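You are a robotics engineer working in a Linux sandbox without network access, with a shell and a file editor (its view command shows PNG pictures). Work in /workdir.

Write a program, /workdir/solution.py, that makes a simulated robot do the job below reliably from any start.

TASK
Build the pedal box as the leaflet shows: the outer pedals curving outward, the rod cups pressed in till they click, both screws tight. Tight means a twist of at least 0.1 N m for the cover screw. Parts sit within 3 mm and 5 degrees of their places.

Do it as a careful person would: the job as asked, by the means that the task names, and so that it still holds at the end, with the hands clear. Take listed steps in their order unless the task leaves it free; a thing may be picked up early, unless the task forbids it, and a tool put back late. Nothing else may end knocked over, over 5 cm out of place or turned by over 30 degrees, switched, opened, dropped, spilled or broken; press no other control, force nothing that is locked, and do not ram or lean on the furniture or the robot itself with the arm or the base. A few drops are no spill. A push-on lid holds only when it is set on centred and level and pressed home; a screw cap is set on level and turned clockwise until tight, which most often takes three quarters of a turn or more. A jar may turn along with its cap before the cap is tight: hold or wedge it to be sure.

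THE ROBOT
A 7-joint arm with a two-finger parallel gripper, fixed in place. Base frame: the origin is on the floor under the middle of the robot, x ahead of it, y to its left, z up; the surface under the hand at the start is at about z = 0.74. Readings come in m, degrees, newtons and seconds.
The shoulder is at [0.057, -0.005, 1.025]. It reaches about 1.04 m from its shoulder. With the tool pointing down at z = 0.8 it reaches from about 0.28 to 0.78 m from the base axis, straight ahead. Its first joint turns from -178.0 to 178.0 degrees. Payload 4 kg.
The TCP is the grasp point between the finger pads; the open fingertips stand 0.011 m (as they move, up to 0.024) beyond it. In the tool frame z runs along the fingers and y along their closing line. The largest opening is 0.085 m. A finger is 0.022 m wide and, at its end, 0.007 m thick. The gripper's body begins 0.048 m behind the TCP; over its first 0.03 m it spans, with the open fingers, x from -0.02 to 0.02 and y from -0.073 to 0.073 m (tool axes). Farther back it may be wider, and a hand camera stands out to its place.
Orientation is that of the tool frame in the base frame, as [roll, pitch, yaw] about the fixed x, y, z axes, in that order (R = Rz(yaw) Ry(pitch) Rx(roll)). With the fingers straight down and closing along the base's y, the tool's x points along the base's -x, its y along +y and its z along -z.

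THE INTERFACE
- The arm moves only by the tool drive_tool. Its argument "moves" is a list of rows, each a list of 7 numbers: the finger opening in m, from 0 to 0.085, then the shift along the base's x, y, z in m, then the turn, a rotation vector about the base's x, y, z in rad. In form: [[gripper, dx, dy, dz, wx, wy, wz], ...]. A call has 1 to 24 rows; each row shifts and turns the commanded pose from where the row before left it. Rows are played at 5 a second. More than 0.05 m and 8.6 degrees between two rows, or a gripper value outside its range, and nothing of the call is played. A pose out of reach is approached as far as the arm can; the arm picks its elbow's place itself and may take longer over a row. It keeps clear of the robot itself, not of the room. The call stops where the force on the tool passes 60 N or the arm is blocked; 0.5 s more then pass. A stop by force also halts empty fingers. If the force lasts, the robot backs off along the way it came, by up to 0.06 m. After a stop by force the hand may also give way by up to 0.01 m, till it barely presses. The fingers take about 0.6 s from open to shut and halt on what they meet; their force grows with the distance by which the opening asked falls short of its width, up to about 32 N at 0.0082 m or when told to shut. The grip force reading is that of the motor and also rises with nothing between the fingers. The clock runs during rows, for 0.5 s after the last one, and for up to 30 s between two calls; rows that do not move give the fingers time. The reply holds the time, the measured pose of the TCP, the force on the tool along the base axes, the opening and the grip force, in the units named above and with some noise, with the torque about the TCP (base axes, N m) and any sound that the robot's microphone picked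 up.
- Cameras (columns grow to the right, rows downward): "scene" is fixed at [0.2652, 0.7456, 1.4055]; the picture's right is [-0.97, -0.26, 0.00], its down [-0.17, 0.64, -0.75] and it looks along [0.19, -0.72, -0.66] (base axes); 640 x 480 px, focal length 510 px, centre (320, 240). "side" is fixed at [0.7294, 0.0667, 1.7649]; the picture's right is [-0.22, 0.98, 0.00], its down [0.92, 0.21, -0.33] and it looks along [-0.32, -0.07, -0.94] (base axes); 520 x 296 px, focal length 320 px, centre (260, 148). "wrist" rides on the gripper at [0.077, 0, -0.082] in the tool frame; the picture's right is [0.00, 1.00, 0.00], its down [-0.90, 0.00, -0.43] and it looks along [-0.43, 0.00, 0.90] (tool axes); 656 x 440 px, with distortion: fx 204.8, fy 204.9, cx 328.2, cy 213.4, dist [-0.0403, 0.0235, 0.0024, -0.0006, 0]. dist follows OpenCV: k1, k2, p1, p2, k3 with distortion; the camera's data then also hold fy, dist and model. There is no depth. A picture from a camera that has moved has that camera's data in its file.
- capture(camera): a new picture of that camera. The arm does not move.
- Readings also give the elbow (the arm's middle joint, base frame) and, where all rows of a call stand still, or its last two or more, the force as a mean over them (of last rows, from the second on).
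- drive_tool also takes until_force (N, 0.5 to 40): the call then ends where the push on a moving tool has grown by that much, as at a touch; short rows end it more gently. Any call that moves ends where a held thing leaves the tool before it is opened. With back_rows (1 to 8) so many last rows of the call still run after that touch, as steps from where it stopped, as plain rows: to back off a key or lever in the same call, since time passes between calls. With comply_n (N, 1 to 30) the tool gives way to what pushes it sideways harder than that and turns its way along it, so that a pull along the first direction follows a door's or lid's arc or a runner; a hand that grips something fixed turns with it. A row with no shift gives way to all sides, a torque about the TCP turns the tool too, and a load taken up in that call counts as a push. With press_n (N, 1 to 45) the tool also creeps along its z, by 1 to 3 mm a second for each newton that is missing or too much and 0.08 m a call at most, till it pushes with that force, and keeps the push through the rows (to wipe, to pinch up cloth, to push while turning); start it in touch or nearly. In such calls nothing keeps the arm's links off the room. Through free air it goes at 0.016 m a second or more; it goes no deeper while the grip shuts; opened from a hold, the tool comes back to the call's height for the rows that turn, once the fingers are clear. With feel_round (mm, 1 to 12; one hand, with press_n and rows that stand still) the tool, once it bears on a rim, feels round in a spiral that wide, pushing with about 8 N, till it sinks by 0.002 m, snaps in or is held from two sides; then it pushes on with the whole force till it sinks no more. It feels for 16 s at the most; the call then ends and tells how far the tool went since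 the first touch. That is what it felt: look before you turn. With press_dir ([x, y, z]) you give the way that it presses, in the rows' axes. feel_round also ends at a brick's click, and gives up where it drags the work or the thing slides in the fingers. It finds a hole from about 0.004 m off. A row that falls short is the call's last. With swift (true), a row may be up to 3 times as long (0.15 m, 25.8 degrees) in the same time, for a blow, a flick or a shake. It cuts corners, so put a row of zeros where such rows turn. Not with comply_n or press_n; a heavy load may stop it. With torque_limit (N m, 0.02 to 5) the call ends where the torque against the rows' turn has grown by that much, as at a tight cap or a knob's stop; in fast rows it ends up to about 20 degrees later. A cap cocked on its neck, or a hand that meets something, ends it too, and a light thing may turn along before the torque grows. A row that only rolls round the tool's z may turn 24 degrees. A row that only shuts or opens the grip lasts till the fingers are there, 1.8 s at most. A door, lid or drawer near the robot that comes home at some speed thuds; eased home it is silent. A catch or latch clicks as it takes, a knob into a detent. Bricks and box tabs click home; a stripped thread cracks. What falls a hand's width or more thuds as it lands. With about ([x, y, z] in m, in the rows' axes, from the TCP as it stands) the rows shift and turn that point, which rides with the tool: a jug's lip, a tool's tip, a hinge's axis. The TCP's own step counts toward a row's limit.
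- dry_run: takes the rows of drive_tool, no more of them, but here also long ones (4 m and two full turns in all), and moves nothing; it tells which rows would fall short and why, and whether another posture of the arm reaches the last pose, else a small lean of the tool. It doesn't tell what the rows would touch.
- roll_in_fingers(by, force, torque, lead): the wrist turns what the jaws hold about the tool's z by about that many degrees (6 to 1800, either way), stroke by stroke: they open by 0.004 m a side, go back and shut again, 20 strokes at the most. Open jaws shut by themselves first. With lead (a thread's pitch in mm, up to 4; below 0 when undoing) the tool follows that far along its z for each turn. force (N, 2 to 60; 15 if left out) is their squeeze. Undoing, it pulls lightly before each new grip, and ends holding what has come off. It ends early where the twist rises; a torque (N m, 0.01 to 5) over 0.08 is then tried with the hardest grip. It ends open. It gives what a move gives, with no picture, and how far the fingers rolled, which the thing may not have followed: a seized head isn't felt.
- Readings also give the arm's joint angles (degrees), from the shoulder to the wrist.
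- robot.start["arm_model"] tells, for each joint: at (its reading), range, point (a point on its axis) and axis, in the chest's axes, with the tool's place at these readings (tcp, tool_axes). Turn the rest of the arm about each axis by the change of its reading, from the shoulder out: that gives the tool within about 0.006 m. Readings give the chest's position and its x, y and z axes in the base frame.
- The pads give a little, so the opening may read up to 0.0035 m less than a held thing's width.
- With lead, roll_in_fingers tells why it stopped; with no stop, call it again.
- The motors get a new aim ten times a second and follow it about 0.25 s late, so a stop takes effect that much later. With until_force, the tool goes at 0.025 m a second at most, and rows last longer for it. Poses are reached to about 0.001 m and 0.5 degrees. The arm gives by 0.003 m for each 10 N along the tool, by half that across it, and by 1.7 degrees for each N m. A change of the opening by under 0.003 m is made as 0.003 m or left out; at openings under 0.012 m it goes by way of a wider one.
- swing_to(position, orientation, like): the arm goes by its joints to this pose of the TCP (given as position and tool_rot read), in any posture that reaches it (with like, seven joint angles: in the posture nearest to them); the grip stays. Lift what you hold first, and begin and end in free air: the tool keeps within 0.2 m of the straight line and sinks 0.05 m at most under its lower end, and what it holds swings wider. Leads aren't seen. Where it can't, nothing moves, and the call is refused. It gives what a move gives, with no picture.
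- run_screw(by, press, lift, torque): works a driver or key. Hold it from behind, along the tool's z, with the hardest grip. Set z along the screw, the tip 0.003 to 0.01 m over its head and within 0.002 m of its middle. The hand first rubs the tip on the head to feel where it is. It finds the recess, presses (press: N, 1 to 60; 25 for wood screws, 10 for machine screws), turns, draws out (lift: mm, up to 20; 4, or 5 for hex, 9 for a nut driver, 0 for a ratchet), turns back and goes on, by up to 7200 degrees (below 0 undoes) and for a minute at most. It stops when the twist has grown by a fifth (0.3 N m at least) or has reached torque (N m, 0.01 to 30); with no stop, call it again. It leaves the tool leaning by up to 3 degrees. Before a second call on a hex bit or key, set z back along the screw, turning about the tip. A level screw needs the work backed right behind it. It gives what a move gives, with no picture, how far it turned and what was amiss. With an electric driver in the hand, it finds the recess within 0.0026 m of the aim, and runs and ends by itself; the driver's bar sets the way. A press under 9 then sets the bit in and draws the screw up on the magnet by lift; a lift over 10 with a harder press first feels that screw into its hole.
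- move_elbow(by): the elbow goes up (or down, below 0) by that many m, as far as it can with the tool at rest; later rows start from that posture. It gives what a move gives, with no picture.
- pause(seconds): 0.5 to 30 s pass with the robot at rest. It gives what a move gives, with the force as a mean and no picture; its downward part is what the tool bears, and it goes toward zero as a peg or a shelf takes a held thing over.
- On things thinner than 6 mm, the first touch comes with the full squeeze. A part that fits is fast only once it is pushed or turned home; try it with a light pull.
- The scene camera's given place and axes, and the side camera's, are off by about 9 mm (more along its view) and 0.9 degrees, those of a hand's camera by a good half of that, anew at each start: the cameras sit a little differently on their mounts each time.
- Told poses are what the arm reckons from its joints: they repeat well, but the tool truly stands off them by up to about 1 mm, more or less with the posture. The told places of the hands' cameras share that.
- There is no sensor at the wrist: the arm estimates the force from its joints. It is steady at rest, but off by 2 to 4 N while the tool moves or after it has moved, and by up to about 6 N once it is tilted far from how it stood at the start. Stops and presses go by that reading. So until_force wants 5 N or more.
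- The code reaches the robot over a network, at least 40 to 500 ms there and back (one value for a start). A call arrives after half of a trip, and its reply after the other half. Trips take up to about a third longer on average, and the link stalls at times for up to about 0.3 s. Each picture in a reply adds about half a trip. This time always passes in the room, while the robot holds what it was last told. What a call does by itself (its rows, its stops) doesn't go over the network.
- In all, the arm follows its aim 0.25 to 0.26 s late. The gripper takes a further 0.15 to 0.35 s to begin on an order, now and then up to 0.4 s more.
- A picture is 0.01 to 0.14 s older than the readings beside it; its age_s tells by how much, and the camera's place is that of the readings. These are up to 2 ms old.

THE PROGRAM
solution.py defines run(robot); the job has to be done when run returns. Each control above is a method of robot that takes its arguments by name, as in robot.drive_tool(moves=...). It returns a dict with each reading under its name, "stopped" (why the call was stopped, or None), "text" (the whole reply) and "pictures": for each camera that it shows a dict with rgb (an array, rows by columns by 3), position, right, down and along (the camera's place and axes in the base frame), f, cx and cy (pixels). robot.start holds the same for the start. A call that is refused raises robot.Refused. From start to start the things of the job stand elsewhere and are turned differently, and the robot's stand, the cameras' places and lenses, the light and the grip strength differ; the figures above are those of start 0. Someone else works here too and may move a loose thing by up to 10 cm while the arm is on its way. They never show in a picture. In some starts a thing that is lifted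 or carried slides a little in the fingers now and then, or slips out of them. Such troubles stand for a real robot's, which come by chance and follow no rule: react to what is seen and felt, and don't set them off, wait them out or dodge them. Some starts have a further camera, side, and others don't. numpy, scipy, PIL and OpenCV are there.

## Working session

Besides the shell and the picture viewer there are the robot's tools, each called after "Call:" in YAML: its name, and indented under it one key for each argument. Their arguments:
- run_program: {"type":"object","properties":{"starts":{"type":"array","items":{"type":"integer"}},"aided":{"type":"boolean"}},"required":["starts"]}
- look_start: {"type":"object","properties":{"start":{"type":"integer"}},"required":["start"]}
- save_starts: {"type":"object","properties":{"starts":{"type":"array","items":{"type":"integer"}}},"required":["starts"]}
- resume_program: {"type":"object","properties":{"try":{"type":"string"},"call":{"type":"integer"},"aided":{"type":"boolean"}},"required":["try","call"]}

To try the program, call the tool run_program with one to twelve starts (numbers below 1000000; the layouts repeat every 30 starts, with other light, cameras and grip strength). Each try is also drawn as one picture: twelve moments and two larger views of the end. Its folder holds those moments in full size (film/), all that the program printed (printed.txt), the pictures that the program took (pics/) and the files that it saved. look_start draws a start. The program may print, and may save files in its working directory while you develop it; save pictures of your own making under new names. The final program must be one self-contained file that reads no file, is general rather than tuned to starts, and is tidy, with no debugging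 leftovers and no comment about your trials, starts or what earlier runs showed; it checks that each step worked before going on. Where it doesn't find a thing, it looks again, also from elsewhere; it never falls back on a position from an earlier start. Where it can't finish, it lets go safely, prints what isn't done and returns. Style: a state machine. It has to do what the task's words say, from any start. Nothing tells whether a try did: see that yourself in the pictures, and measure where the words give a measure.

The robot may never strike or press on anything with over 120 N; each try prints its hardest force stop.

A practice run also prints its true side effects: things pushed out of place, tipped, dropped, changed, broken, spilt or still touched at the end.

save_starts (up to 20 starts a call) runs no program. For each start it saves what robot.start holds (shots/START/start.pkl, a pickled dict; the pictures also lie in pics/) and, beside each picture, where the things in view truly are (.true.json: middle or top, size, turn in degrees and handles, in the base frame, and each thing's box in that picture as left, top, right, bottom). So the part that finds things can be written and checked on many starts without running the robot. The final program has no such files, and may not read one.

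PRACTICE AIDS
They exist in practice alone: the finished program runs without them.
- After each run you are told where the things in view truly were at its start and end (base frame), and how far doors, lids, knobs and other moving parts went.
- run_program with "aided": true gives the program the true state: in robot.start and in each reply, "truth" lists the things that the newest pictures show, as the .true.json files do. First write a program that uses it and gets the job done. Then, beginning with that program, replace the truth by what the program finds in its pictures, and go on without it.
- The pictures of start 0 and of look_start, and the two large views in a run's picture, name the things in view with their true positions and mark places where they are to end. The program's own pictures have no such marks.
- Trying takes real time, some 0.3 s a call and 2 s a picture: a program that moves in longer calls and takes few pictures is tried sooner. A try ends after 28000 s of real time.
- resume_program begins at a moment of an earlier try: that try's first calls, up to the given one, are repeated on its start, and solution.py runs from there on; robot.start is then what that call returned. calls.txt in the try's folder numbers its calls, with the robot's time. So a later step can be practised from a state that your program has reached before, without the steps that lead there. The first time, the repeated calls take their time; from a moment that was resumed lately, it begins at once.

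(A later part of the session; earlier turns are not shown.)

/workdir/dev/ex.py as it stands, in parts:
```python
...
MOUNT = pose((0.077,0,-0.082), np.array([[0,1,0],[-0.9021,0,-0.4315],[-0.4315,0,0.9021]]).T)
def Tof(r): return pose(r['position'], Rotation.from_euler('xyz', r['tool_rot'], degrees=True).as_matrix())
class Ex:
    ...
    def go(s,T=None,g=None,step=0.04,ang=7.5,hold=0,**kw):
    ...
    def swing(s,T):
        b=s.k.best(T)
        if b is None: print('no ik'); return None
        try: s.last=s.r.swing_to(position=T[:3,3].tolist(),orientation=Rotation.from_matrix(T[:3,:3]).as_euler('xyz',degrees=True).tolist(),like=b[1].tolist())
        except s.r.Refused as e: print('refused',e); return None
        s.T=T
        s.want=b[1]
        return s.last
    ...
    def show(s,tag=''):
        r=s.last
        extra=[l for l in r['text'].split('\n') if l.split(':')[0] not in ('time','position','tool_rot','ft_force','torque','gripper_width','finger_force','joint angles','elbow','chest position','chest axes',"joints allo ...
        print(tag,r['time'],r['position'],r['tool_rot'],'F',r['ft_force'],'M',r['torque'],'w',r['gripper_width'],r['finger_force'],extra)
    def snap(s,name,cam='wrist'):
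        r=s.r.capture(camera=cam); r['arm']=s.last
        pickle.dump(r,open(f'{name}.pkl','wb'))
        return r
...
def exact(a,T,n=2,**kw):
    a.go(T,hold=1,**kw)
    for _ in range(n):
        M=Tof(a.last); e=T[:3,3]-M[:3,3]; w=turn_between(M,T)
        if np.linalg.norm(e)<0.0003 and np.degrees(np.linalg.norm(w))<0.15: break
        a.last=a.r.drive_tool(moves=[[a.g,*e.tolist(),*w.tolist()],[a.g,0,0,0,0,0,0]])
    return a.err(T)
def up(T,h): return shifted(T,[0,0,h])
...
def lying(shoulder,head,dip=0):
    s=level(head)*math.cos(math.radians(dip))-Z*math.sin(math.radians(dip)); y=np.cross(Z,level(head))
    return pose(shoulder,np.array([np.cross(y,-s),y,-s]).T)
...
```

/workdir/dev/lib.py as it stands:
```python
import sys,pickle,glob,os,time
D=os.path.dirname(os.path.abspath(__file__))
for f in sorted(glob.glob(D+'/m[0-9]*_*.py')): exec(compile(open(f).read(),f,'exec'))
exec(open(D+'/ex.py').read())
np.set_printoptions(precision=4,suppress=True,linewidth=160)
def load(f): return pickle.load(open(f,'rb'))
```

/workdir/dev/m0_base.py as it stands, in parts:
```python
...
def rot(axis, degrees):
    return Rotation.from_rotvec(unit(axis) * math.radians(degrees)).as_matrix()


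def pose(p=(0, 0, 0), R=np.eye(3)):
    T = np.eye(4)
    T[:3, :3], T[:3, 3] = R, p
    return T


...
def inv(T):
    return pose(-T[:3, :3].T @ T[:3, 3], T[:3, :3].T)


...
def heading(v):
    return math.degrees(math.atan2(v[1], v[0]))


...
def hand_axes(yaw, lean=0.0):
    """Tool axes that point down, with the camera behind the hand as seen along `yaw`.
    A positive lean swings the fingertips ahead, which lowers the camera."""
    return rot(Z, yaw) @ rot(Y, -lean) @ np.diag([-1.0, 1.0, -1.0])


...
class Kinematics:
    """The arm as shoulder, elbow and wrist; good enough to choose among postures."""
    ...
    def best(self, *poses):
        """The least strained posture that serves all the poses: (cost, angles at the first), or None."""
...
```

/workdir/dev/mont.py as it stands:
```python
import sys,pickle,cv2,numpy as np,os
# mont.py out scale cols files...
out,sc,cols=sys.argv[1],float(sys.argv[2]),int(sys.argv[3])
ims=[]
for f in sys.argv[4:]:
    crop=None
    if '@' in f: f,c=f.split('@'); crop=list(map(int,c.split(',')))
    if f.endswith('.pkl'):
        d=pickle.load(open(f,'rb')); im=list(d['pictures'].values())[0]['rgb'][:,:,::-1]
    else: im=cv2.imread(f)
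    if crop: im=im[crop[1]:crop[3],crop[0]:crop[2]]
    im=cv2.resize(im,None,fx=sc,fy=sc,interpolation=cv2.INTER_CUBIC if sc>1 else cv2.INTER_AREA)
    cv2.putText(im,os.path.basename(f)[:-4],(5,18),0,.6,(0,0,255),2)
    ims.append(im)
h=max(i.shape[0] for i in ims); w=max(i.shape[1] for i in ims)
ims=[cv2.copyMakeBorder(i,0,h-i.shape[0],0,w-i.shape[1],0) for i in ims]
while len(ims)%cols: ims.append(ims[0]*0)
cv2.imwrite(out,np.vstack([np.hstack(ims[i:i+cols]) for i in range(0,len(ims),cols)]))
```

View /workdir/tmp/a.png

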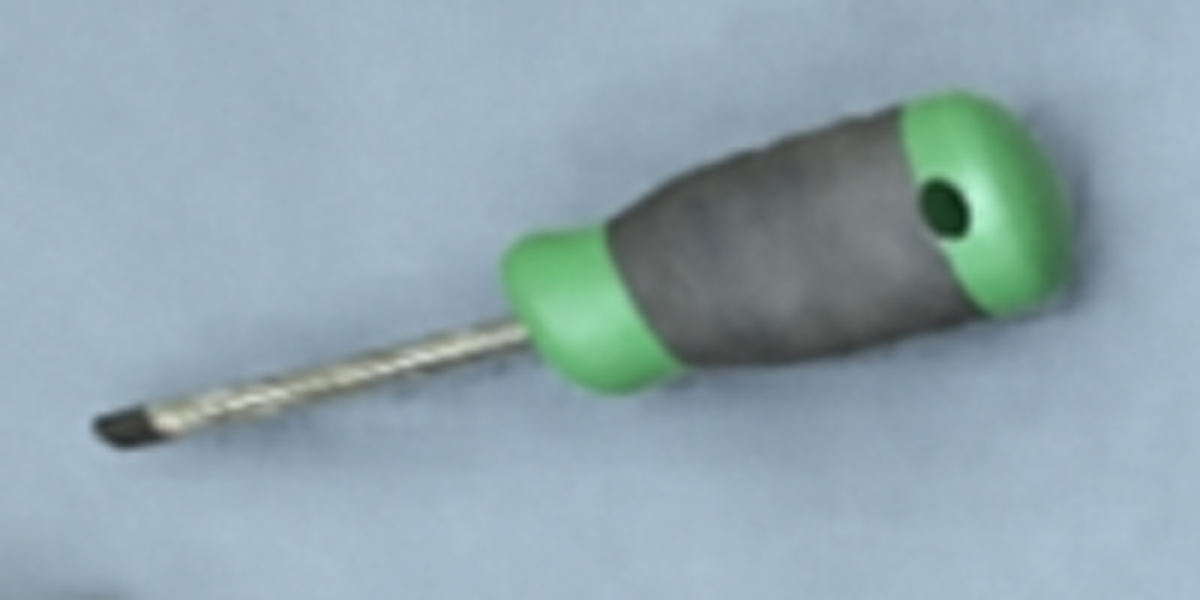

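```bash
cd /workdir; cat > dev/e14.py <<'EOF'
def run(robot):
    a=Ex(robot); a.g=0.0
    G=pose([0.6549,0.3472,0.7642],Rotation.from_euler('xyz',[-180,-55,90.3],degrees=True).as_matrix())
    D=lying([0.6553,0.513,0.7466],90,3.2); H=inv(D)@G
    S=np.array([0.5132,0.2447,0.8155])
    def at(yaw,h): return pose(S+[0,0,h],rot(Z,yaw))@H
    a.go(up(a.T,.03)); a.swing(at(200,.06)); print(exact(a,at(200,.012))); a.show('over'); a.snap('h0')
    def state(tag):
        r=a.snap(tag); T=Tof(a.last); t=(T@inv(H))
        print(tag,'tip',np.round((t[:3,3]-S)*1000,1),'yaw',round(heading(t[:3,0]),1),'F',a.last['ft_force'],'M',a.last['torque'],[(t['yaw'],t['tilt']) for t in r['truth'] if 'screw' in t['name'] and t['centre'][1]>0.2],[l for l in a.last['text'].split('\n') if 'heard' in l])
    a.go(at(200,-.008),step=0.001,until_force=6); state('h1')
    a.go(hold=5,press_n=10,press_dir=[0,0,-1]); state('h2')
    for i in range(12):
        T=Tof(a.last); tip=(T@inv(H))[:3,3]
        a.last=robot.drive_tool(moves=[[0,0,0,0,0,0,-math.radians(2)]]*5,about=(tip-T[:3,3]).tolist(),press_n=10,press_dir=[0,0,-1]); state(f't{i}')
    a.T=Tof(a.last); a.go(up(a.T,.03)); state('h3')
EOF
cat dev/m0_base.py dev/ex.py dev/e14.py > solution.py
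```

```text
(no output)
```

Call:
resume_program:
  try: "015_start21"
  call: 274
  aided: true

```text
start 21: the program ran to its end; ended at 666 s after 36 calls; force stops 0; side effects: pd driver is still touched; picture: runs/016_start21/film.png
truly, at the start (base frame, m): pedal box middle [0.535, 0.13, 0.772], turned -90.0 degrees; felt buffer middle [0.638, -0.075, 0.749], turned -178.0 degrees; soft pedal middle [0.481, 0.442, 0.748], turned -85.0 degrees; felt buffer middle [0.621, -0.181, 0.749], turned 66.0 degrees; sostenuto pedal middle [0.491, 0.302, 0.747], turned -90.0 degrees; felt buffer middle [0.746, -0.15, 0.749], turned 96.0 degrees; sustain pedal middle [0.469, 0.361, 0.748], turned -90.0 degrees; pedal box cover middle [0.446, -0.143, 0.768], turned -142.0 degrees; rod cup middle [0.415, 0.03, 0.749], turned -179.0 degrees; rod cup middle [0.375, 0.209, 0.749], turned -62.0 degrees; rod cup middle [0.432, 0.07, 0.749], turned -27.0 degrees; cover screw middle [0.405, 0.121, 0.744], turned -157.0 degrees; cover screw middle [0.638, -0.13, 0.744], turned -17.0 degrees; parts block middle [0.658, 0.13, 0.751], turned -90.0 degrees; leaflet middle [0.825, 0.127, 0.873], turned -82.0 degrees; red plug middle [0.47, -0.323, 0.747], turned 0.0 degrees
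truly, at the end (base frame, m): pedal box middle [0.534, 0.129, 0.772], turned -90.0 degrees; soft pedal middle [0.483, 0.204, 0.775], turned -89.0 degrees; sostenuto pedal middle [0.483, 0.127, 0.775], turned -89.0 degrees; sustain pedal middle [0.483, 0.053, 0.775], turned -90.0 degrees; pedal box cover middle [0.514, 0.129, 0.824], turned -90.0 degrees; rod cup middle [0.59, 0.128, 0.786], turned 171.0 degrees; rod cup middle [0.624, -0.187, 0.749], turned 180.0 degrees; rod cup middle [0.681, -0.043, 0.749], turned 90.0 degrees; cover screw middle [0.513, 0.245, 0.803], turned -30.0 degrees; cover screw middle [0.638, -0.13, 0.744], turned -17.0 degrees; cross screwdriver middle [0.514, 0.249, 0.94], turned 94.0 degrees; parts block middle [0.658, 0.13, 0.751], turned -90.0 degrees; leaflet middle [0.825, 0.127, 0.873], turned -82.0 degrees; hammer head middle [0.564, 0.589, 0.778], turned 180.0 degrees; hammer head middle [0.52, 0.589, 0.778], turned -180.0 degrees; hammer head middle [0.476, 0.589, 0.778], turned -180.0 degrees
(array([ 0.2,  0.1, -0.8]), array([-0.21, -0.29,  0.21]))
over 637.5 [0.5057, 0.2416, 0.9932] [-179.3, 32.0, -159.4] F [-1.5, 0.2, 1.0] M [-0.11, 0.24, -0.13] w 0.0336 37.6 ['stops so far: 1, the hardest at 60 N']
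STOP stopped in row 14: the force on the tool changed by as much as was asked; the commanded pose now lies on the row's line, as far along as the tool got
h1 tip [ 1.1 -0.2  2. ] yaw -159.8 F [0.4, -0.6, 2.8] M [-0.11, 0.51, -0.09] [(-30.0, 0), (-148.0, 87)] []
h2 tip [ 1.1 -0.2  2. ] yaw -159.8 F [-0.7, -1.4, 9.5] M [-0.25, 0.64, -0.12] [(-30.0, 0), (-145.0, 87)] []
t0 tip [1.9 0.7 2. ] yaw -169.8 F [-0.2, -0.9, 8.7] M [-0.04, 0.17, 0.15] [(-30.0, 0), (-155.0, 87)] []
t1 tip [2.1 1.1 1.7] yaw -179.7 F [-0.3, -1.6, 8.9] M [0.14, 0.39, 0.16] [(-30.0, 0), (-168.0, 87)] []
t2 tip [2.3 0.9 2. ] yaw 170.5 F [1.0, -0.8, 8.9] M [0.0, 0.18, 0.12] [(-30.0, 0), (-176.0, 87)] []
t3 tip [2.2 1.1 2. ] yaw 160.1 F [-0.9, 0.9, 8.8] M [-0.15, -0.11, -0.06] [(-30.0, 0), (164.0, 87)] []
t4 tip [2.  1.3 2.2] yaw 150.2 F [-0.3, 1.2, 7.9] M [0.01, 0.15, -0.02] [(-30.0, 0), (156.0, 87)] []
t5 tip [2.1 1.4 2.2] yaw 140.3 F [-1.2, 0.7, 9.2] M [-0.14, 0.01, 0.05] [(-30.0, 0), (144.0, 87)] []
t6 tip [2.2 1.5 2.1] yaw 130.0 F [-0.2, 1.0, 8.1] M [-0.17, -0.06, 0.05] [(-30.0, 0), (129.0, 87)] []
t7 tip [ 0.2  1.1 -0. ] yaw 119.9 F [0.4, 1.1, 8.0] M [-0.09, 0.13, -0.03] [(-30.0, 0), (132.0, 87)] []
t8 tip [ 0.5  1.3 -0.1] yaw 110.3 F [0.2, 0.8, 7.3] M [-0.22, 0.1, -0.1] [(-30.0, 0), (122.0, 87)] []
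t9 tip [0.9 1.1 0.1] yaw 100.3 F [-0.8, 0.5, 8.9] M [-0.31, 0.1, -0.08] [(-30.0, 0), (114.0, 87)] []
t10 tip [ 0.8  1.2 -0. ] yaw 90.3 F [0.4, 0.2, 8.0] M [-0.21, 0.28, -0.11] [(-30.0, 0), (97.0, 87)] []
t11 tip [1.1 0.7 0.1] yaw 80.1 F [-0.4, -1.6, 10.9] M [0.1, 0.29, 0.03] [(-30.0, 0), (92.0, 87)] []
h3 tip [ 0.3  0.8 23.8] yaw 80.2 F [0.5, 0.2, -0.9] M [0.02, 0.06, -0.05] [(-30.0, 0), (94.0, 87)] []
```

```bash
cd /workdir; cut -c1-200 runs/016_start21/printed.txt | head -8; cd runs/016_start21; python ../../dev/mont.py ../../tmp/a.png 4 4 h0.pkl@295,70,365,140 h1.pkl@295,70,365,140 h2.pkl@295,70,365,140 t0.pkl@295,70,365,140 t3.pkl@295,70,365,140 t7.pkl@295,70,365,140 t11.pkl@295,70,365,140 h3.pkl@295,70,365,140
```

```text
(array([ 0.2,  0.1, -0.8]), array([-0.21, -0.29,  0.21]))
over 637.5 [0.5057, 0.2416, 0.9932] [-179.3, 32.0, -159.4] F [-1.5, 0.2, 1.0] M [-0.11, 0.24, -0.13] w 0.0336 37.6 ['stops so far: 1, the hardest at 60 N']
STOP stopped in row 14: the force on the tool changed by as much as was asked; the commanded pose now lies on the row's line, as far along as the tool got
h1 tip [ 1.1 -0.2  2. ] yaw -159.8 F [0.4, -0.6, 2.8] M [-0.11, 0.51, -0.09] [(-30.0, 0), (-148.0, 87)] []
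h2 tip [ 1.1 -0.2  2. ] yaw -159.8 F [-0.7, -1.4, 9.5] M [-0.25, 0.64, -0.12] [(-30.0, 0), (-145.0, 87)] []
t0 tip [1.9 0.7 2. ] yaw -169.8 F [-0.2, -0.9, 8.7] M [-0.04, 0.17, 0.15] [(-30.0, 0), (-155.0, 87)] []
t1 tip [2.1 1.1 1.7] yaw -179.7 F [-0.3, -1.6, 8.9] M [0.14, 0.39, 0.16] [(-30.0, 0), (-168.0, 87)] []
t2 tip [2.3 0.9 2. ] yaw 170.5 F [1.0, -0.8, 8.9] M [0.0, 0.18, 0.12] [(-30.0, 0), (-176.0, 87)] []
```

View /workdir/tmp/a.png

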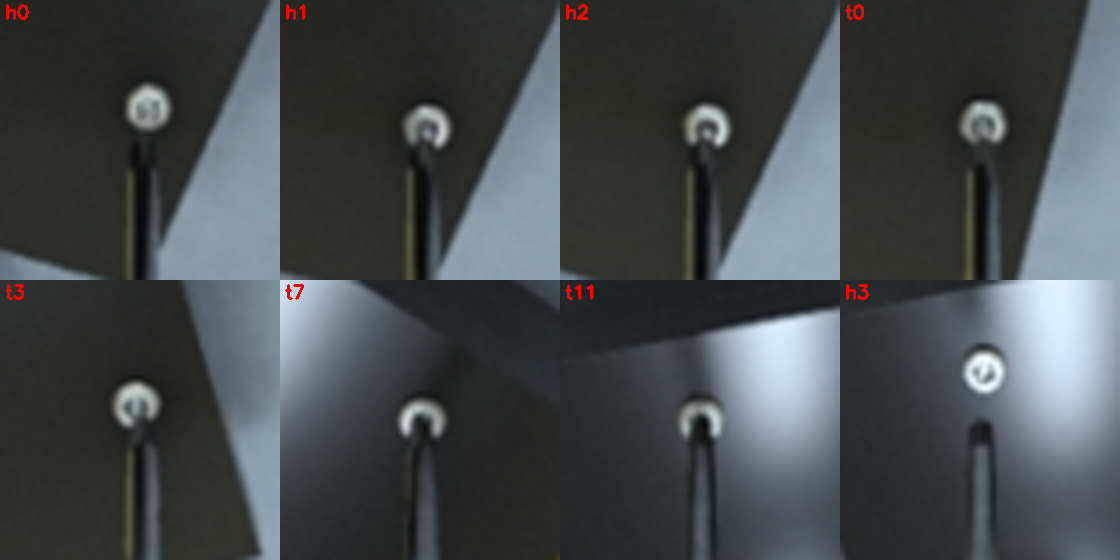

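```bash
cd /workdir; cat > dev/e15.py <<'EOF'
def run(robot):
    a=Ex(robot); a.g=0.0
    G=pose([0.6549,0.3472,0.7642],Rotation.from_euler('xyz',[-180,-55,90.3],degrees=True).as_matrix())
    D=lying([0.6553,0.513,0.7466],90,3.2); H=inv(D)@G
    S=np.array([0.5132,0.2447,0.8155])
    def at(yaw,h): return pose(S+[0,0,h],rot(Z,yaw))@H
    def state(tag):
        r=a.snap(tag); T=Tof(a.last); t=(T@inv(H))
        print(tag,'tip',np.round((t[:3,3]-S)*1000,1),'yaw',round(heading(t[:3,0]),1),'F',a.last['ft_force'],'M',a.last['torque'],[(t['yaw'],t['tilt']) for t in r['truth'] if 'screw' in t['name'] and t['centre'][1]>0.2],[l for l in a.last['text'].split('\n') if 'heard' in l])
    a.go(at(250,.03),ang=5); S=S+[-0.0005,0.0003,0]; print(exact(a,at(250,.008))); state('h0')
    a.go(at(250,-.008),step=0.001,until_force=6); state('h1')
    a.go(hold=5,press_n=12,press_dir=[0,0,-1]); state('h2')
    for i in range(17):
        T=Tof(a.last); tip=(T@inv(H))[:3,3]
        a.last=robot.drive_tool(moves=[[0,0,0,0,0,0,-math.radians(2)]]*5,about=(tip-T[:3,3]).tolist(),press_n=12,press_dir=[0,0,-1]); state(f't{i}')
    a.T=Tof(a.last); a.go(up(a.T,.03)); state('h3')
EOF
cat dev/m0_base.py dev/ex.py dev/e15.py > solution.py; tail -2 runs/016_start21/calls.txt
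```

```text
309 665.9 s drive_tool
310 666.0 s capture
```

Call:
resume_program:
  try: "016_start21"
  call: 309
  aided: true

```text
start 21: the program ran to its end; ended at 715 s after 46 calls; force stops 0; side effects: pd driver is still touched; picture: runs/017_start21/film.png
truly, at the start (base frame, m): pedal box middle [0.535, 0.13, 0.772], turned -90.0 degrees; felt buffer middle [0.638, -0.075, 0.749], turned -178.0 degrees; soft pedal middle [0.481, 0.442, 0.748], turned -85.0 degrees; felt buffer middle [0.621, -0.181, 0.749], turned 66.0 degrees; sostenuto pedal middle [0.491, 0.302, 0.747], turned -90.0 degrees; felt buffer middle [0.746, -0.15, 0.749], turned 96.0 degrees; sustain pedal middle [0.469, 0.361, 0.748], turned -90.0 degrees; pedal box cover middle [0.446, -0.143, 0.768], turned -142.0 degrees; rod cup middle [0.415, 0.03, 0.749], turned -179.0 degrees; rod cup middle [0.375, 0.209, 0.749], turned -62.0 degrees; rod cup middle [0.432, 0.07, 0.749], turned -27.0 degrees; cover screw middle [0.405, 0.121, 0.744], turned -157.0 degrees; cover screw middle [0.638, -0.13, 0.744], turned -17.0 degrees; parts block middle [0.658, 0.13, 0.751], turned -90.0 degrees; leaflet middle [0.825, 0.127, 0.873], turned -82.0 degrees; red plug middle [0.47, -0.323, 0.747], turned 0.0 degrees
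truly, at the end (base frame, m): pedal box middle [0.537, 0.126, 0.783], turned -91.0 degrees; soft pedal middle [0.487, 0.203, 0.792], turned -91.0 degrees; sostenuto pedal middle [0.486, 0.126, 0.786], turned -91.0 degrees; sustain pedal middle [0.484, 0.052, 0.779], turned -91.0 degrees; pedal box cover middle [0.517, 0.123, 0.834], turned -91.0 degrees; rod cup middle [0.593, 0.123, 0.796], turned 169.0 degrees; rod cup middle [0.624, -0.187, 0.749], turned 180.0 degrees; rod cup middle [0.681, -0.043, 0.749], turned 90.0 degrees; cover screw middle [0.519, 0.24, 0.824], turned -127.0 degrees; cover screw middle [0.638, -0.13, 0.744], turned -17.0 degrees; cross screwdriver middle [0.516, 0.251, 0.935], turned -126.0 degrees; parts block middle [0.658, 0.13, 0.751], turned -90.0 degrees; leaflet middle [0.825, 0.127, 0.873], turned -82.0 degrees; hammer head middle [0.564, 0.589, 0.778], turned 180.0 degrees; hammer head middle [0.52, 0.589, 0.778], turned -180.0 degrees; hammer head middle [0.476, 0.589, 0.778], turned -180.0 degrees
(array([ 0.5, -0.1, -0.1]), array([0.02, 0.04, 0.13]))
h0 tip [ 0.3 -0.1  7.9] yaw -109.9 F [0.5, 0.8, 1.0] M [-0.21, 0.12, -0.05] [(-30.0, 0), (-101.0, 87)] []
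STOP stopped in row 14: the force on the tool changed by as much as was asked; the commanded pose now lies on the row's line, as far along as the tool got
h1 tip [-0.8 -0.7 -0. ] yaw -109.9 F [0.6, -0.8, 1.4] M [-0.04, 0.23, 0.0] [(-30.0, 0), (-102.0, 87)] []
h2 tip [ 0.4  1.  -0.1] yaw -109.9 F [0.5, -1.9, 10.6] M [0.03, 0.18, 0.0] [(-30.0, 0), (-101.0, 87)] []
t0 tip [ 1.4  1.9 -0.2] yaw -120.0 F [0.4, -1.3, 11.0] M [0.04, 0.1, -0.02] [(-30.0, 0), (-110.0, 86)] []
t1 tip [ 1.9  2.1 -0.8] yaw -129.8 F [-0.2, -0.8, 10.7] M [-0.18, -0.04, -0.1] [(-30.0, 0), (-121.0, 86)] []
t2 tip [ 2.3  1.8 -0.9] yaw -139.2 F [-0.2, -1.6, 11.9] M [-0.07, -0.03, 0.31] [(-32.0, 0), (-130.0, 86)] []
t3 tip [ 2.6  1.5 -1.1] yaw -149.2 F [0.6, -2.7, 11.6] M [0.03, -0.08, 0.49] [(-42.0, 0), (-135.0, 86)] []
t4 tip [ 2.8  1.3 -1.2] yaw -158.7 F [2.0, -3.2, 10.9] M [-0.05, 0.03, 0.68] [(-52.0, 0), (-142.0, 86)] []
t5 tip [ 2.8  0.8 -0.8] yaw -168.6 F [-1.1, -2.6, 11.6] M [-0.18, -0.34, 0.55] [(-62.0, 0), (-153.0, 87)] []
t6 tip [ 2.9  0.6 -1.2] yaw -178.5 F [-1.8, -3.2, 12.6] M [-0.27, -0.13, 0.82] [(-71.0, 0), (-160.0, 86)] []
t7 tip [ 2.2  0.5 -1. ] yaw 171.8 F [-2.0, -0.5, 12.6] M [-0.62, -0.08, 0.81] [(-81.0, 0), (-167.0, 87)] []
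t8 tip [ 2.1  0.6 -0.9] yaw 161.9 F [-1.9, -1.4, 12.0] M [-0.63, -0.06, 0.98] [(-91.0, 0), (-169.0, 87)] []
t9 tip [ 1.6  1.5 -0.9] yaw 152.1 F [-2.0, -0.4, 10.4] M [-0.65, 0.02, 0.9] [(-100.0, 0), (177.0, 87)] []
t10 tip [ 2.1  1.4 -0.8] yaw 142.3 F [-1.7, -2.2, 11.1] M [-0.57, -0.1, 1.1] [(-105.0, 0), (-178.0, 88)] []
t11 tip [ 1.8  1.5 -1.5] yaw 131.9 F [-3.0, -1.2, 10.4] M [-0.62, 0.03, 0.94] [(-105.0, 0), (-163.0, 88)] []
t12 tip [ 1.9  2.9 -1.7] yaw 122.2 F [-2.2, -1.0, 12.3] M [-0.25, 0.08, 1.23] [(-105.0, 0), (-154.0, 88)] []
t13 tip [ 1.9  2.6 -1.6] yaw 112.4 F [-1.3, -1.6, 10.5] M [-0.17, 0.15, 1.37] [(-112.0, 0), (-161.0, 89)] []
t14 tip [ 2.4  2.9 -1.8] yaw 102.3 F [-0.5, -2.3, 11.8] M [-0.42, -0.04, 1.26] [(-122.0, 0), (-160.0, 89)] []
t15 tip [ 1.6  5.  -2.5] yaw 92.0 F [-0.8, -0.6, 11.0] M [-0.14, 0.31, 0.99] [(-125.0, 0), (-150.0, 90)] []
t16 tip [ 2.   7.  -2.5] yaw 81.5 F [-1.1, 1.4, 10.6] M [0.02, 0.21, 0.93] [(-125.0, 0), (-145.0, 90)] []
h3 tip [ 6.9  1.1 16.3] yaw 81.0 F [2.8, -4.6, -16.5] M [-0.29, -0.29, 0.52] [(-127.0, 5), (-127.0, 91)] []
```

```bash
cd /workdir; cut -c1-200 runs/017_start21/printed.txt | head -8
```

```text
(array([ 0.5, -0.1, -0.1]), array([0.02, 0.04, 0.13]))
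h0 tip [ 0.3 -0.1  7.9] yaw -109.9 F [0.5, 0.8, 1.0] M [-0.21, 0.12, -0.05] [(-30.0, 0), (-101.0, 87)] []
STOP stopped in row 14: the force on the tool changed by as much as was asked; the commanded pose now lies on the row's line, as far along as the tool got
h1 tip [-0.8 -0.7 -0. ] yaw -109.9 F [0.6, -0.8, 1.4] M [-0.04, 0.23, 0.0] [(-30.0, 0), (-102.0, 87)] []
h2 tip [ 0.4  1.  -0.1] yaw -109.9 F [0.5, -1.9, 10.6] M [0.03, 0.18, 0.0] [(-30.0, 0), (-101.0, 87)] []
t0 tip [ 1.4  1.9 -0.2] yaw -120.0 F [0.4, -1.3, 11.0] M [0.04, 0.1, -0.02] [(-30.0, 0), (-110.0, 86)] []
t1 tip [ 1.9  2.1 -0.8] yaw -129.8 F [-0.2, -0.8, 10.7] M [-0.18, -0.04, -0.1] [(-30.0, 0), (-121.0, 86)] []
t2 tip [ 2.3  1.8 -0.9] yaw -139.2 F [-0.2, -1.6, 11.9] M [-0.07, -0.03, 0.31] [(-32.0, 0), (-130.0, 86)] []
```

```bash
cd /workdir
cat > dev/e16.py <<'EOF'
def run(robot):
    a=Ex(robot); a.g=0.0
    G=pose([0.6549,0.3472,0.7642],Rotation.from_euler('xyz',[-180,-55,90.3],degrees=True).as_matrix())
    D=lying([0.6553,0.513,0.7466],90,3.2); H=inv(D)@G
    S=np.array([0.5132,0.2447,0.8155])
    def at(yaw,h): return pose(S+[0,0,h],rot(Z,yaw))@H
    def state(n):
        m=[robot.pause(seconds=0.5)['torque'][2] for _ in range(n)]
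        r=a.snap('x'); t=Tof(a.last)@inv(H)
        print(round(heading(t[:3,0])),[t['yaw'] for t in r['truth'] if t['name']=='cover screw' and t['centre'][1]>0.2],round(float(np.mean(m)),2),end=' | ')
    def turn(d):
        T=Tof(a.last); tip=(T@inv(H))[:3,3]
        a.last=robot.drive_tool(moves=[[0,0,0,0,0,0,math.radians(d/3)]]*3,about=(tip-T[:3,3]).tolist(),press_n=12,press_dir=[0,0,-1])
    a.go(at(140,.03),ang=5); S=S+[-0.0005,0.0003,0]; exact(a,at(140,.008))
    a.go(at(140,-.008),step=0.001,until_force=6)
    a.go(hold=5,press_n=12,press_dir=[0,0,-1])
    for i in range(22): turn(6); state(6)
    print()
    for i in range(22): turn(-6); state(6)
EOF
cat dev/m0_base.py dev/ex.py dev/e16.py > solution.py
```

```text
(no output)
```

Call:
resume_program:
  try: "016_start21"
  call: 309
  aided: true

```text
start 21: the program ran to its end; ended at 1035 s after 358 calls; force stops 0; side effects: pd driver is still touched; picture: runs/018_start21/film.png
truly, at the start (base frame, m): pedal box middle [0.535, 0.13, 0.772], turned -90.0 degrees; felt buffer middle [0.638, -0.075, 0.749], turned -178.0 degrees; soft pedal middle [0.481, 0.442, 0.748], turned -85.0 degrees; felt buffer middle [0.621, -0.181, 0.749], turned 66.0 degrees; sostenuto pedal middle [0.491, 0.302, 0.747], turned -90.0 degrees; felt buffer middle [0.746, -0.15, 0.749], turned 96.0 degrees; sustain pedal middle [0.469, 0.361, 0.748], turned -90.0 degrees; pedal box cover middle [0.446, -0.143, 0.768], turned -142.0 degrees; rod cup middle [0.415, 0.03, 0.749], turned -179.0 degrees; rod cup middle [0.375, 0.209, 0.749], turned -62.0 degrees; rod cup middle [0.432, 0.07, 0.749], turned -27.0 degrees; cover screw middle [0.405, 0.121, 0.744], turned -157.0 degrees; cover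 screw middle [0.638, -0.13, 0.744], turned -17.0 degrees; parts block middle [0.658, 0.13, 0.751], turned -90.0 degrees; leaflet middle [0.825, 0.127, 0.873], turned -82.0 degrees; red plug middle [0.47, -0.323, 0.747], turned 0.0 degrees
truly, at the end (base frame, m): pedal box middle [0.534, 0.129, 0.772], turned -90.0 degrees; soft pedal middle [0.483, 0.204, 0.775], turned -90.0 degrees; sostenuto pedal middle [0.483, 0.127, 0.775], turned -89.0 degrees; sustain pedal middle [0.483, 0.053, 0.775], turned -90.0 degrees; pedal box cover middle [0.514, 0.129, 0.824], turned -90.0 degrees; rod cup middle [0.59, 0.128, 0.786], turned 171.0 degrees; rod cup middle [0.624, -0.187, 0.749], turned 180.0 degrees; rod cup middle [0.681, -0.043, 0.749], turned 90.0 degrees; cover screw middle [0.514, 0.245, 0.803], turned -44.0 degrees; cover screw middle [0.638, -0.13, 0.744], turned -17.0 degrees; cross screwdriver middle [0.51, 0.25, 0.915], turned 124.0 degrees; parts block middle [0.658, 0.13, 0.751], turned -90.0 degrees; leaflet middle [0.825, 0.127, 0.873], turned -82.0 degrees; hammer head middle [0.564, 0.589, 0.778], turned 180.0 degrees; hammer head middle [0.476, 0.589, 0.778], turned -180.0 degrees; hammer head middle [0.52, 0.589, 0.778], turned -180.0 degrees
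STOP stopped in row 15: the force on the tool changed by as much as was asked; the commanded pose now lies on the row's line, as far along as the tool got
146 [-29.0] -0.05 | 151 [-23.0] -0.09 | 158 [-17.0] 0.17 | 164 [-11.0] 0.08 | 170 [-5.0] -0.08 | 176 [1.0] 0.01 | -178 [7.0] -0.02 | -172 [13.0] -0.14 | -166 [19.0] -0.03 | -160 [25.0] -0.03 | -154 [31.0] 0.14 | -148 [37.0] -0.04 | -142 [43.0] -0.22 | -136 [49.0] -0.2 | -130 [55.0] -0.05 | -124 [61.0] 0.01 | -118 [67.0] 0.02 | -112 [73.0] 0.06 | -106 [79.0] -0.01 | -102 [81.0] -0.05 | -102 [81.0] -0.04 | -102 [81.0] -0.04 | 
-108 [75.0] -0.09 | -114 [69.0] -0.17 | -119 [63.0] -0.09 | -126 [57.0] -0.09 | -132 [51.0] -0.18 | -138 [45.0] -0.07 | -144 [39.0] -0.1 | -150 [33.0] 0.08 | -156 [27.0] 0.01 | -162 [21.0] -0.14 | -168 [15.0] -0.03 | -174 [9.0] -0.14 | -180 [3.0] -0.01 | 174 [-3.0] -0.16 | 168 [-8.0] -0.23 | 162 [-9.0] -0.07 | 156 [-14.0] 0.07 | 151 [-20.0] 0.22 | 144 [-26.0] 0.07 | 139 [-32.0] 0.18 | 133 [-38.0] 0.15 | 127 [-44.0] 0.36 |
```

```bash
cd /workdir; cat > solution.py <<'EOF'
def run(robot):
    r=robot.drive_tool(moves=[[0.0,0,0,0,0,0,0]]*8)
    print('FORCE',r['finger_force'],r['gripper_width'])
EOF
```

```text
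(no output)
```

Call:
run_program:
  starts: [0,1,2,3,4,5]
  aided: true

```text
start 0: the program ran to its end; ended at 3 s after 1 calls; force stops 0; side effects: none; picture: runs/019_start0/film.png
truly, at the start (base frame, m): pedal box middle [0.407, -0.022, 0.772], turned 10.0 degrees; felt buffer middle [0.68, 0.134, 0.749], turned 57.0 degrees; soft pedal middle [0.409, 0.36, 0.748], turned -96.0 degrees; felt buffer middle [0.451, -0.312, 0.749], turned 162.0 degrees; sostenuto pedal middle [0.444, 0.162, 0.747], turned -104.0 degrees; felt buffer middle [0.759, -0.179, 0.749], turned -19.0 degrees; sustain pedal middle [0.419, 0.261, 0.748], turned -90.0 degrees; pedal box cover middle [0.431, -0.194, 0.768], turned -3.0 degrees; rod cup middle [0.654, -0.164, 0.749], turned 139.0 degrees; rod cup middle [0.466, 0.126, 0.749], turned 89.0 degrees; rod cup middle [0.604, -0.224, 0.749], turned 102.0 degrees; cover screw middle [0.684, -0.268, 0.744], turned 22.0 degrees; cover screw middle [0.605, -0.098, 0.744], turned -63.0 degrees; parts block middle [0.608, 0.03, 0.751], turned -90.0 degrees; cross screwdriver middle [0.618, 0.26, 0.755], turned 85.0 degrees; leaflet middle [0.812, 0.073, 0.873], turned -91.0 degrees
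truly, at the end (base frame, m): pedal box middle [0.407, -0.022, 0.772], turned 10.0 degrees; felt buffer middle [0.68, 0.134, 0.749], turned 57.0 degrees; soft pedal middle [0.409, 0.36, 0.748], turned -96.0 degrees; felt buffer middle [0.451, -0.312, 0.749], turned 162.0 degrees; sostenuto pedal middle [0.444, 0.162, 0.747], turned -104.0 degrees; felt buffer middle [0.759, -0.179, 0.749], turned -19.0 degrees; sustain pedal middle [0.419, 0.261, 0.748], turned -90.0 degrees; pedal box cover middle [0.431, -0.194, 0.768], turned -3.0 degrees; rod cup middle [0.654, -0.164, 0.749], turned 139.0 degrees; rod cup middle [0.466, 0.126, 0.749], turned 89.0 degrees; rod cup middle [0.604, -0.224, 0.749], turned 102.0 degrees; cover screw middle [0.684, -0.268, 0.744], turned 22.0 degrees; cover screw middle [0.605, -0.098, 0.744], turned -63.0 degrees; parts block middle [0.608, 0.03, 0.751], turned -90.0 degrees; cross screwdriver middle [0.618, 0.26, 0.755], turned 85.0 degrees; leaflet middle [0.812, 0.073, 0.873], turned -91.0 degrees
FORCE 26.1 0.0

start 1: the program ran to its end; ended at 3 s after 1 calls; force stops 0; side effects: none; picture: runs/019_start1/film.png
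truly, at the start (base frame, m): pedal box middle [0.465, 0.126, 0.772], turned -88.0 degrees; felt buffer middle [0.599, 0.103, 0.749], turned 32.0 degrees; soft pedal middle [0.541, 0.426, 0.748], turned -90.0 degrees; felt buffer middle [0.726, -0.176, 0.749], turned -176.0 degrees; sostenuto pedal middle [0.541, 0.302, 0.747], turned -90.0 degrees; felt buffer middle [0.583, 0.223, 0.749], turned -160.0 degrees; sustain pedal middle [0.519, 0.361, 0.748], turned -90.0 degrees; pedal box cover middle [0.55, -0.079, 0.768], turned 1.0 degrees; rod cup middle [0.662, 0.029, 0.749], turned -53.0 degrees; rod cup middle [0.572, 0.488, 0.749], turned -149.0 degrees; rod cup middle [0.514, 0.31, 0.763], turned 159.0 degrees; cover screw middle [0.576, 0.171, 0.744], turned -170.0 degrees; cover screw middle [0.657, 0.078, 0.744], turned -41.0 degrees; red plug middle [0.52, -0.323, 0.747], turned 0.0 degrees; black plug middle [0.442, -0.311, 0.747], turned 0.0 degrees; yellow plug middle [0.559, -0.329, 0.747], turned 0.0 degrees
truly, at the end (base frame, m): pedal box middle [0.465, 0.126, 0.772], turned -88.0 degrees; felt buffer middle [0.599, 0.103, 0.749], turned 32.0 degrees; soft pedal middle [0.541, 0.426, 0.748], turned -90.0 degrees; felt buffer middle [0.726, -0.176, 0.749], turned -176.0 degrees; sostenuto pedal middle [0.541, 0.302, 0.747], turned -90.0 degrees; felt buffer middle [0.583, 0.223, 0.749], turned -160.0 degrees; sustain pedal middle [0.519, 0.361, 0.748], turned -90.0 degrees; pedal box cover middle [0.55, -0.079, 0.768], turned 1.0 degrees; rod cup middle [0.662, 0.029, 0.749], turned -53.0 degrees; rod cup middle [0.572, 0.488, 0.749], turned -149.0 degrees; rod cup middle [0.514, 0.31, 0.763], turned 159.0 degrees; cover screw middle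 [0.576, 0.171, 0.744], turned -170.0 degrees; cover screw middle [0.657, 0.078, 0.744], turned -41.0 degrees; red plug middle [0.52, -0.323, 0.747], turned 0.0 degrees; black plug middle [0.442, -0.311, 0.747], turned 0.0 degrees; yellow plug middle [0.559, -0.329, 0.747], turned 0.0 degrees
FORCE 22.0 0.0

start 2: the program ran to its end; ended at 3 s after 1 calls; force stops 0; side effects: none; picture: runs/019_start2/film.png
truly, at the start (base frame, m): pedal box middle [0.583, 0.066, 0.772], turned -91.0 degrees; felt buffer middle [0.461, -0.007, 0.749], turned 38.0 degrees; soft pedal middle [0.546, 0.427, 0.748], turned -93.0 degrees; felt buffer middle [0.656, -0.253, 0.749], turned -144.0 degrees; sostenuto pedal middle [0.541, 0.252, 0.747], turned -90.0 degrees; felt buffer middle [0.547, -0.268, 0.749], turned -76.0 degrees; sustain pedal middle [0.519, 0.311, 0.748], turned -90.0 degrees; pedal box cover middle [0.508, -0.15, 0.768], turned -2.0 degrees; rod cup middle [0.57, 0.286, 0.749], turned 105.0 degrees; rod cup middle [0.704, -0.124, 0.749], turned -101.0 degrees; rod cup middle [0.684, 0.244, 0.752], turned -3.0 degrees; cover screw middle [0.715, -0.07, 0.744], turned 167.0 degrees; cover screw middle [0.761, 0.164, 0.744], turned 169.0 degrees; parts block middle [0.708, 0.08, 0.751], turned -90.0 degrees
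truly, at the end (base frame, m): pedal box middle [0.583, 0.066, 0.772], turned -91.0 degrees; felt buffer middle [0.461, -0.007, 0.749], turned 38.0 degrees; soft pedal middle [0.546, 0.427, 0.748], turned -93.0 degrees; felt buffer middle [0.656, -0.253, 0.749], turned -144.0 degrees; sostenuto pedal middle [0.541, 0.252, 0.747], turned -90.0 degrees; felt buffer middle [0.547, -0.268, 0.749], turned -76.0 degrees; sustain pedal middle [0.519, 0.311, 0.748], turned -90.0 degrees; pedal box cover middle [0.508, -0.15, 0.768], turned -2.0 degrees; rod cup middle [0.57, 0.286, 0.749], turned 105.0 degrees; rod cup middle [0.704, -0.124, 0.749], turned -101.0 degrees; rod cup middle [0.684, 0.244, 0.752], turned -3.0 degrees; cover screw middle [0.715, -0.07, 0.744], turned 167.0 degrees; cover screw middle [0.761, 0.164, 0.744], turned 169.0 degrees; parts block middle [0.708, 0.08, 0.751], turned -90.0 degrees
FORCE 34.3 0.0

start 3: the program ran to its end; ended at 3 s after 1 calls; force stops 0; side effects: none; picture: runs/019_start3/film.png
truly, at the start (base frame, m): pedal box middle [0.549, 0.07, 0.772], turned -91.0 degrees; felt buffer middle [0.646, -0.155, 0.749], turned 15.0 degrees; soft pedal middle [0.476, 0.407, 0.748], turned -80.0 degrees; felt buffer middle [0.705, -0.038, 0.749], turned -180.0 degrees; sostenuto pedal middle [0.45, 0.252, 0.747], turned -90.0 degrees; felt buffer middle [0.391, -0.119, 0.749], turned 10.0 degrees; sustain pedal middle [0.466, 0.339, 0.748], turned -80.0 degrees; pedal box cover middle [0.451, -0.235, 0.768], turned 170.0 degrees; rod cup middle [0.408, 0.143, 0.749], turned -61.0 degrees; rod cup middle [0.584, 0.39, 0.749], turned -76.0 degrees; rod cup middle [0.689, -0.229, 0.749], turned -131.0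 degrees; cover screw middle [0.617, 0.237, 0.744], turned -48.0 degrees; cover screw middle [0.672, -0.09, 0.744], turned -89.0 degrees; parts block middle [0.658, 0.08, 0.751], turned -90.0 degrees
truly, at the end (base frame, m): pedal box middle [0.549, 0.07, 0.772], turned -91.0 degrees; felt buffer middle [0.646, -0.155, 0.749], turned 15.0 degrees; soft pedal middle [0.476, 0.407, 0.748], turned -80.0 degrees; felt buffer middle [0.705, -0.038, 0.749], turned -180.0 degrees; sostenuto pedal middle [0.45, 0.252, 0.747], turned -90.0 degrees; felt buffer middle [0.391, -0.119, 0.749], turned 10.0 degrees; sustain pedal middle [0.466, 0.339, 0.748], turned -80.0 degrees; pedal box cover middle [0.451, -0.235, 0.768], turned 170.0 degrees; rod cup middle [0.408, 0.143, 0.749], turned -61.0 degrees; rod cup middle [0.584, 0.39, 0.749], turned -76.0 degrees; rod cup middle [0.689, -0.229, 0.749], turned -131.0 degrees; cover screw middle [0.617, 0.237, 0.744], turned -48.0 degrees; cover screw middle [0.672, -0.09, 0.744], turned -89.0 degrees; parts block middle [0.658, 0.08, 0.751], turned -90.0 degrees
FORCE 23.3 0.0

start 4: the program ran to its end; ended at 3 s after 1 calls; force stops 0; side effects: none; picture: runs/019_start4/film.png
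truly, at the start (base frame, m): pedal box middle [0.542, 0.16, 0.772], turned -89.0 degrees; felt buffer middle [0.409, 0.213, 0.749], turned -93.0 degrees; soft pedal middle [0.476, 0.511, 0.748], turned -75.0 degrees; felt buffer middle [0.687, 0.01, 0.749], turned -166.0 degrees; sostenuto pedal middle [0.472, 0.346, 0.747], turned -88.0 degrees; felt buffer middle [0.657, -0.052, 0.749], turned 97.0 degrees; sustain pedal middle [0.469, 0.411, 0.748], turned -90.0 degrees; pedal box cover middle [0.483, -0.07, 0.768], turned 12.0 degrees; rod cup middle [0.61, 0.383, 0.752], turned -88.0 degrees; rod cup middle [0.675, -0.031, 0.749], turned -34.0 degrees; rod cup middle [0.669, -0.126, 0.749], turned -56.0 degrees; cover screw middle [0.396, 0.113, 0.744], turned 127.0 degrees; cover screw middle [0.722, 0.104, 0.744], turned -2.0 degrees; red plug middle [0.47, -0.273, 0.747], turned 0.0 degrees; yellow plug middle [0.509, -0.279, 0.747], turned 0.0 degrees; blue plug middle [0.431, -0.301, 0.747], turned 0.0 degrees
truly, at the end (base frame, m): pedal box middle [0.542, 0.16, 0.772], turned -89.0 degrees; felt buffer middle [0.409, 0.213, 0.749], turned -93.0 degrees; soft pedal middle [0.476, 0.511, 0.748], turned -75.0 degrees; felt buffer middle [0.687, 0.01, 0.749], turned -166.0 degrees; sostenuto pedal middle [0.472, 0.346, 0.747], turned -88.0 degrees; felt buffer middle [0.657, -0.052, 0.749], turned 97.0 degrees; sustain pedal middle [0.469, 0.411, 0.748], turned -90.0 degrees; pedal box cover middle [0.483, -0.07, 0.768], turned 12.0 degrees; rod cup middle [0.61, 0.383, 0.752], turned -88.0 degrees; rod cup middle [0.675, -0.031, 0.749], turned -34.0 degrees; rod cup middle [0.669, -0.126, 0.749], turned -56.0 degrees; cover screw middle [0.396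, 0.113, 0.744], turned 127.0 degrees; cover screw middle [0.722, 0.104, 0.744], turned -2.0 degrees; red plug middle [0.47, -0.273, 0.747], turned 0.0 degrees; yellow plug middle [0.509, -0.279, 0.747], turned 0.0 degrees; blue plug middle [0.431, -0.301, 0.747], turned 0.0 degrees
FORCE 29.7 0.0

start 5: the program ran to its end; ended at 3 s after 1 calls; force stops 0; side effects: none; picture: runs/019_start5/film.png
truly, at the start (base frame, m): pedal box middle [0.593, 0.108, 0.772], turned -94.0 degrees; felt buffer middle [0.727, -0.039, 0.749], turned 78.0 degrees; soft pedal middle [0.549, 0.456, 0.748], turned -78.0 degrees; felt buffer middle [0.754, 0.099, 0.749], turned -1.0 degrees; sostenuto pedal middle [0.511, 0.287, 0.747], turned -88.0 degrees; felt buffer middle [0.722, -0.193, 0.749], turned 153.0 degrees; sustain pedal middle [0.519, 0.361, 0.748], turned -90.0 degrees; pedal box cover middle [0.512, -0.13, 0.768], turned -7.0 degrees; rod cup middle [0.775, -0.06, 0.749], turned -77.0 degrees; rod cup middle [0.474, 0.193, 0.749], turned -72.0 degrees; rod cup middle [0.776, -0.025, 0.749], turned 171.0 degrees; cover screw middle [0.691, -0.098, 0.744], turned 156.0 degrees; cover screw middle [0.754, 0.045, 0.744], turned -127.0 degrees; black plug middle [0.442, -0.311, 0.747], turned 0.0 degrees; white plug middle [0.402, -0.341, 0.747], turned 0.0 degrees; red plug middle [0.52, -0.323, 0.747], turned 0.0 degrees
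truly, at the end (base frame, m): pedal box middle [0.593, 0.108, 0.772], turned -94.0 degrees; felt buffer middle [0.727, -0.039, 0.749], turned 78.0 degrees; soft pedal middle [0.549, 0.456, 0.748], turned -78.0 degrees; felt buffer middle [0.754, 0.099, 0.749], turned -1.0 degrees; sostenuto pedal middle [0.511, 0.287, 0.747], turned -88.0 degrees; felt buffer middle [0.722, -0.193, 0.749], turned 153.0 degrees; sustain pedal middle [0.519, 0.361, 0.748], turned -90.0 degrees; pedal box cover middle [0.512, -0.13, 0.768], turned -7.0 degrees; rod cup middle [0.775, -0.06, 0.749], turned -77.0 degrees; rod cup middle [0.474, 0.193, 0.749], turned -72.0 degrees; rod cup middle [0.776, -0.025, 0.749], turned 171.0 degrees; cover screw middle [0.691, -0.098, 0.744], turned 156.0 degrees; cover screw middle [0.754, 0.045, 0.744], turned -127.0 degrees; black plug middle [0.442, -0.311, 0.747], turned 0.0 degrees; white plug middle [0.402, -0.341, 0.747], turned 0.0 degrees; red plug middle [0.52, -0.323, 0.747], turned 0.0 degrees
FORCE 19.5 0.0
```

```bash
cd /workdir
cd dev; python - <<'EOF'
from lib import *
s=load('../shots/0/start.pkl'); k=Kinematics(s); print(k.limits.tolist(),k.upper,k.fore,k.hand)
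S=[(0.36,0.10,1.0,0,30),(0.38,-0.2,1.02,-20,0),(0.38,0.0,1.02,0,0),(0.38,0.2,1.02,10,0),(0.38,0.42,1.02,30,0),(0.52,0.2,1.0,80,25),(0.63,0.45,1.03,170,-10),(0.70,0.25,1.03,170,-10),(0.72,0.02,1.03,170,-10),(0.70,-0.2,1.03,150,-10),(0.52,-0.1,1.0,100,30),(0.54,0.1,1.04,100,-30)]
for x,y,z,yaw,lean in S:
    R=hand_axes(yaw,lean); T=pose(np.array([x,y,z])-R@MOUNT[:3,3],R); b=k.best(T)
    print(T[:3,3],None if b is None else (round(b[0],2),np.round(b[1])))
EOF
cd ..; python dev/mont.py tmp/a.png 0.4 5 $(for i in 0 1 2 3 4 5 6 7 8 9 10 11 12 13 14 15 16 17 18 19; do echo shots/$i/pics/*wrist.png; done)
```

```text
[[-175.0, 175.0], [-126.0, 126.0], [-175.0, 175.0], [2.0, 145.0], [-175.0, 175.0], [-117.0, 117.0], [-175.0, 175.0]] 0.42082663889064825 0.3144491850840132 0.3095000323101759
[0.4677 0.1    0.9675] (0.25, array([-32.,   9., -60., 127.,  47.,  29., 117.]))
[ 0.4524 -0.2263  0.938 ] (0.13, array([  -5.,   30.,   38.,   95.,  -20.,   63., -151.]))
[0.457 0.    0.938] (0.28, array([-42.,  30., -62., 105.,  29.,  63., 150.]))
[0.4558 0.2134 0.938 ] (0.05, array([ 14.,  26., -21.,  95.,  10.,  60., 152.]))
[0.4467 0.4585 0.938 ] (0.12, array([ 38.,  46., -26.,  60.,  19.,  78., 149.]))
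[0.5381 0.3029 0.9582] (0.0, array([  21.,   30.,    0.,   88.,  -28.,   51., -105.]))
[0.5693 0.4607 0.9359] (0.0, array([ 46.,  54.,   0.,  41.,   8.,  79., -57.]))
[0.6393 0.2607 0.9359] (0.0, array([ 27.,  44.,  -0.,  63.,   7.,  66., -39.]))
[0.6593 0.0307 0.9359] (0.0, array([  4.,  38.,   0.,  75.,   3.,  58., -15.]))
[ 0.6467 -0.1692  0.9359] (0.0, array([-15.,  39.,   0.,  72.,   3.,  60., -17.]))
[0.5013 0.006  0.9675] (0.0, array([-17.,  31.,   0.,  88., -27.,  78., -53.]))
[0.5355 0.1253 0.9305] (0.0, array([  32.,   38.,   -0.,   83.,   29.,   74., -124.]))
```

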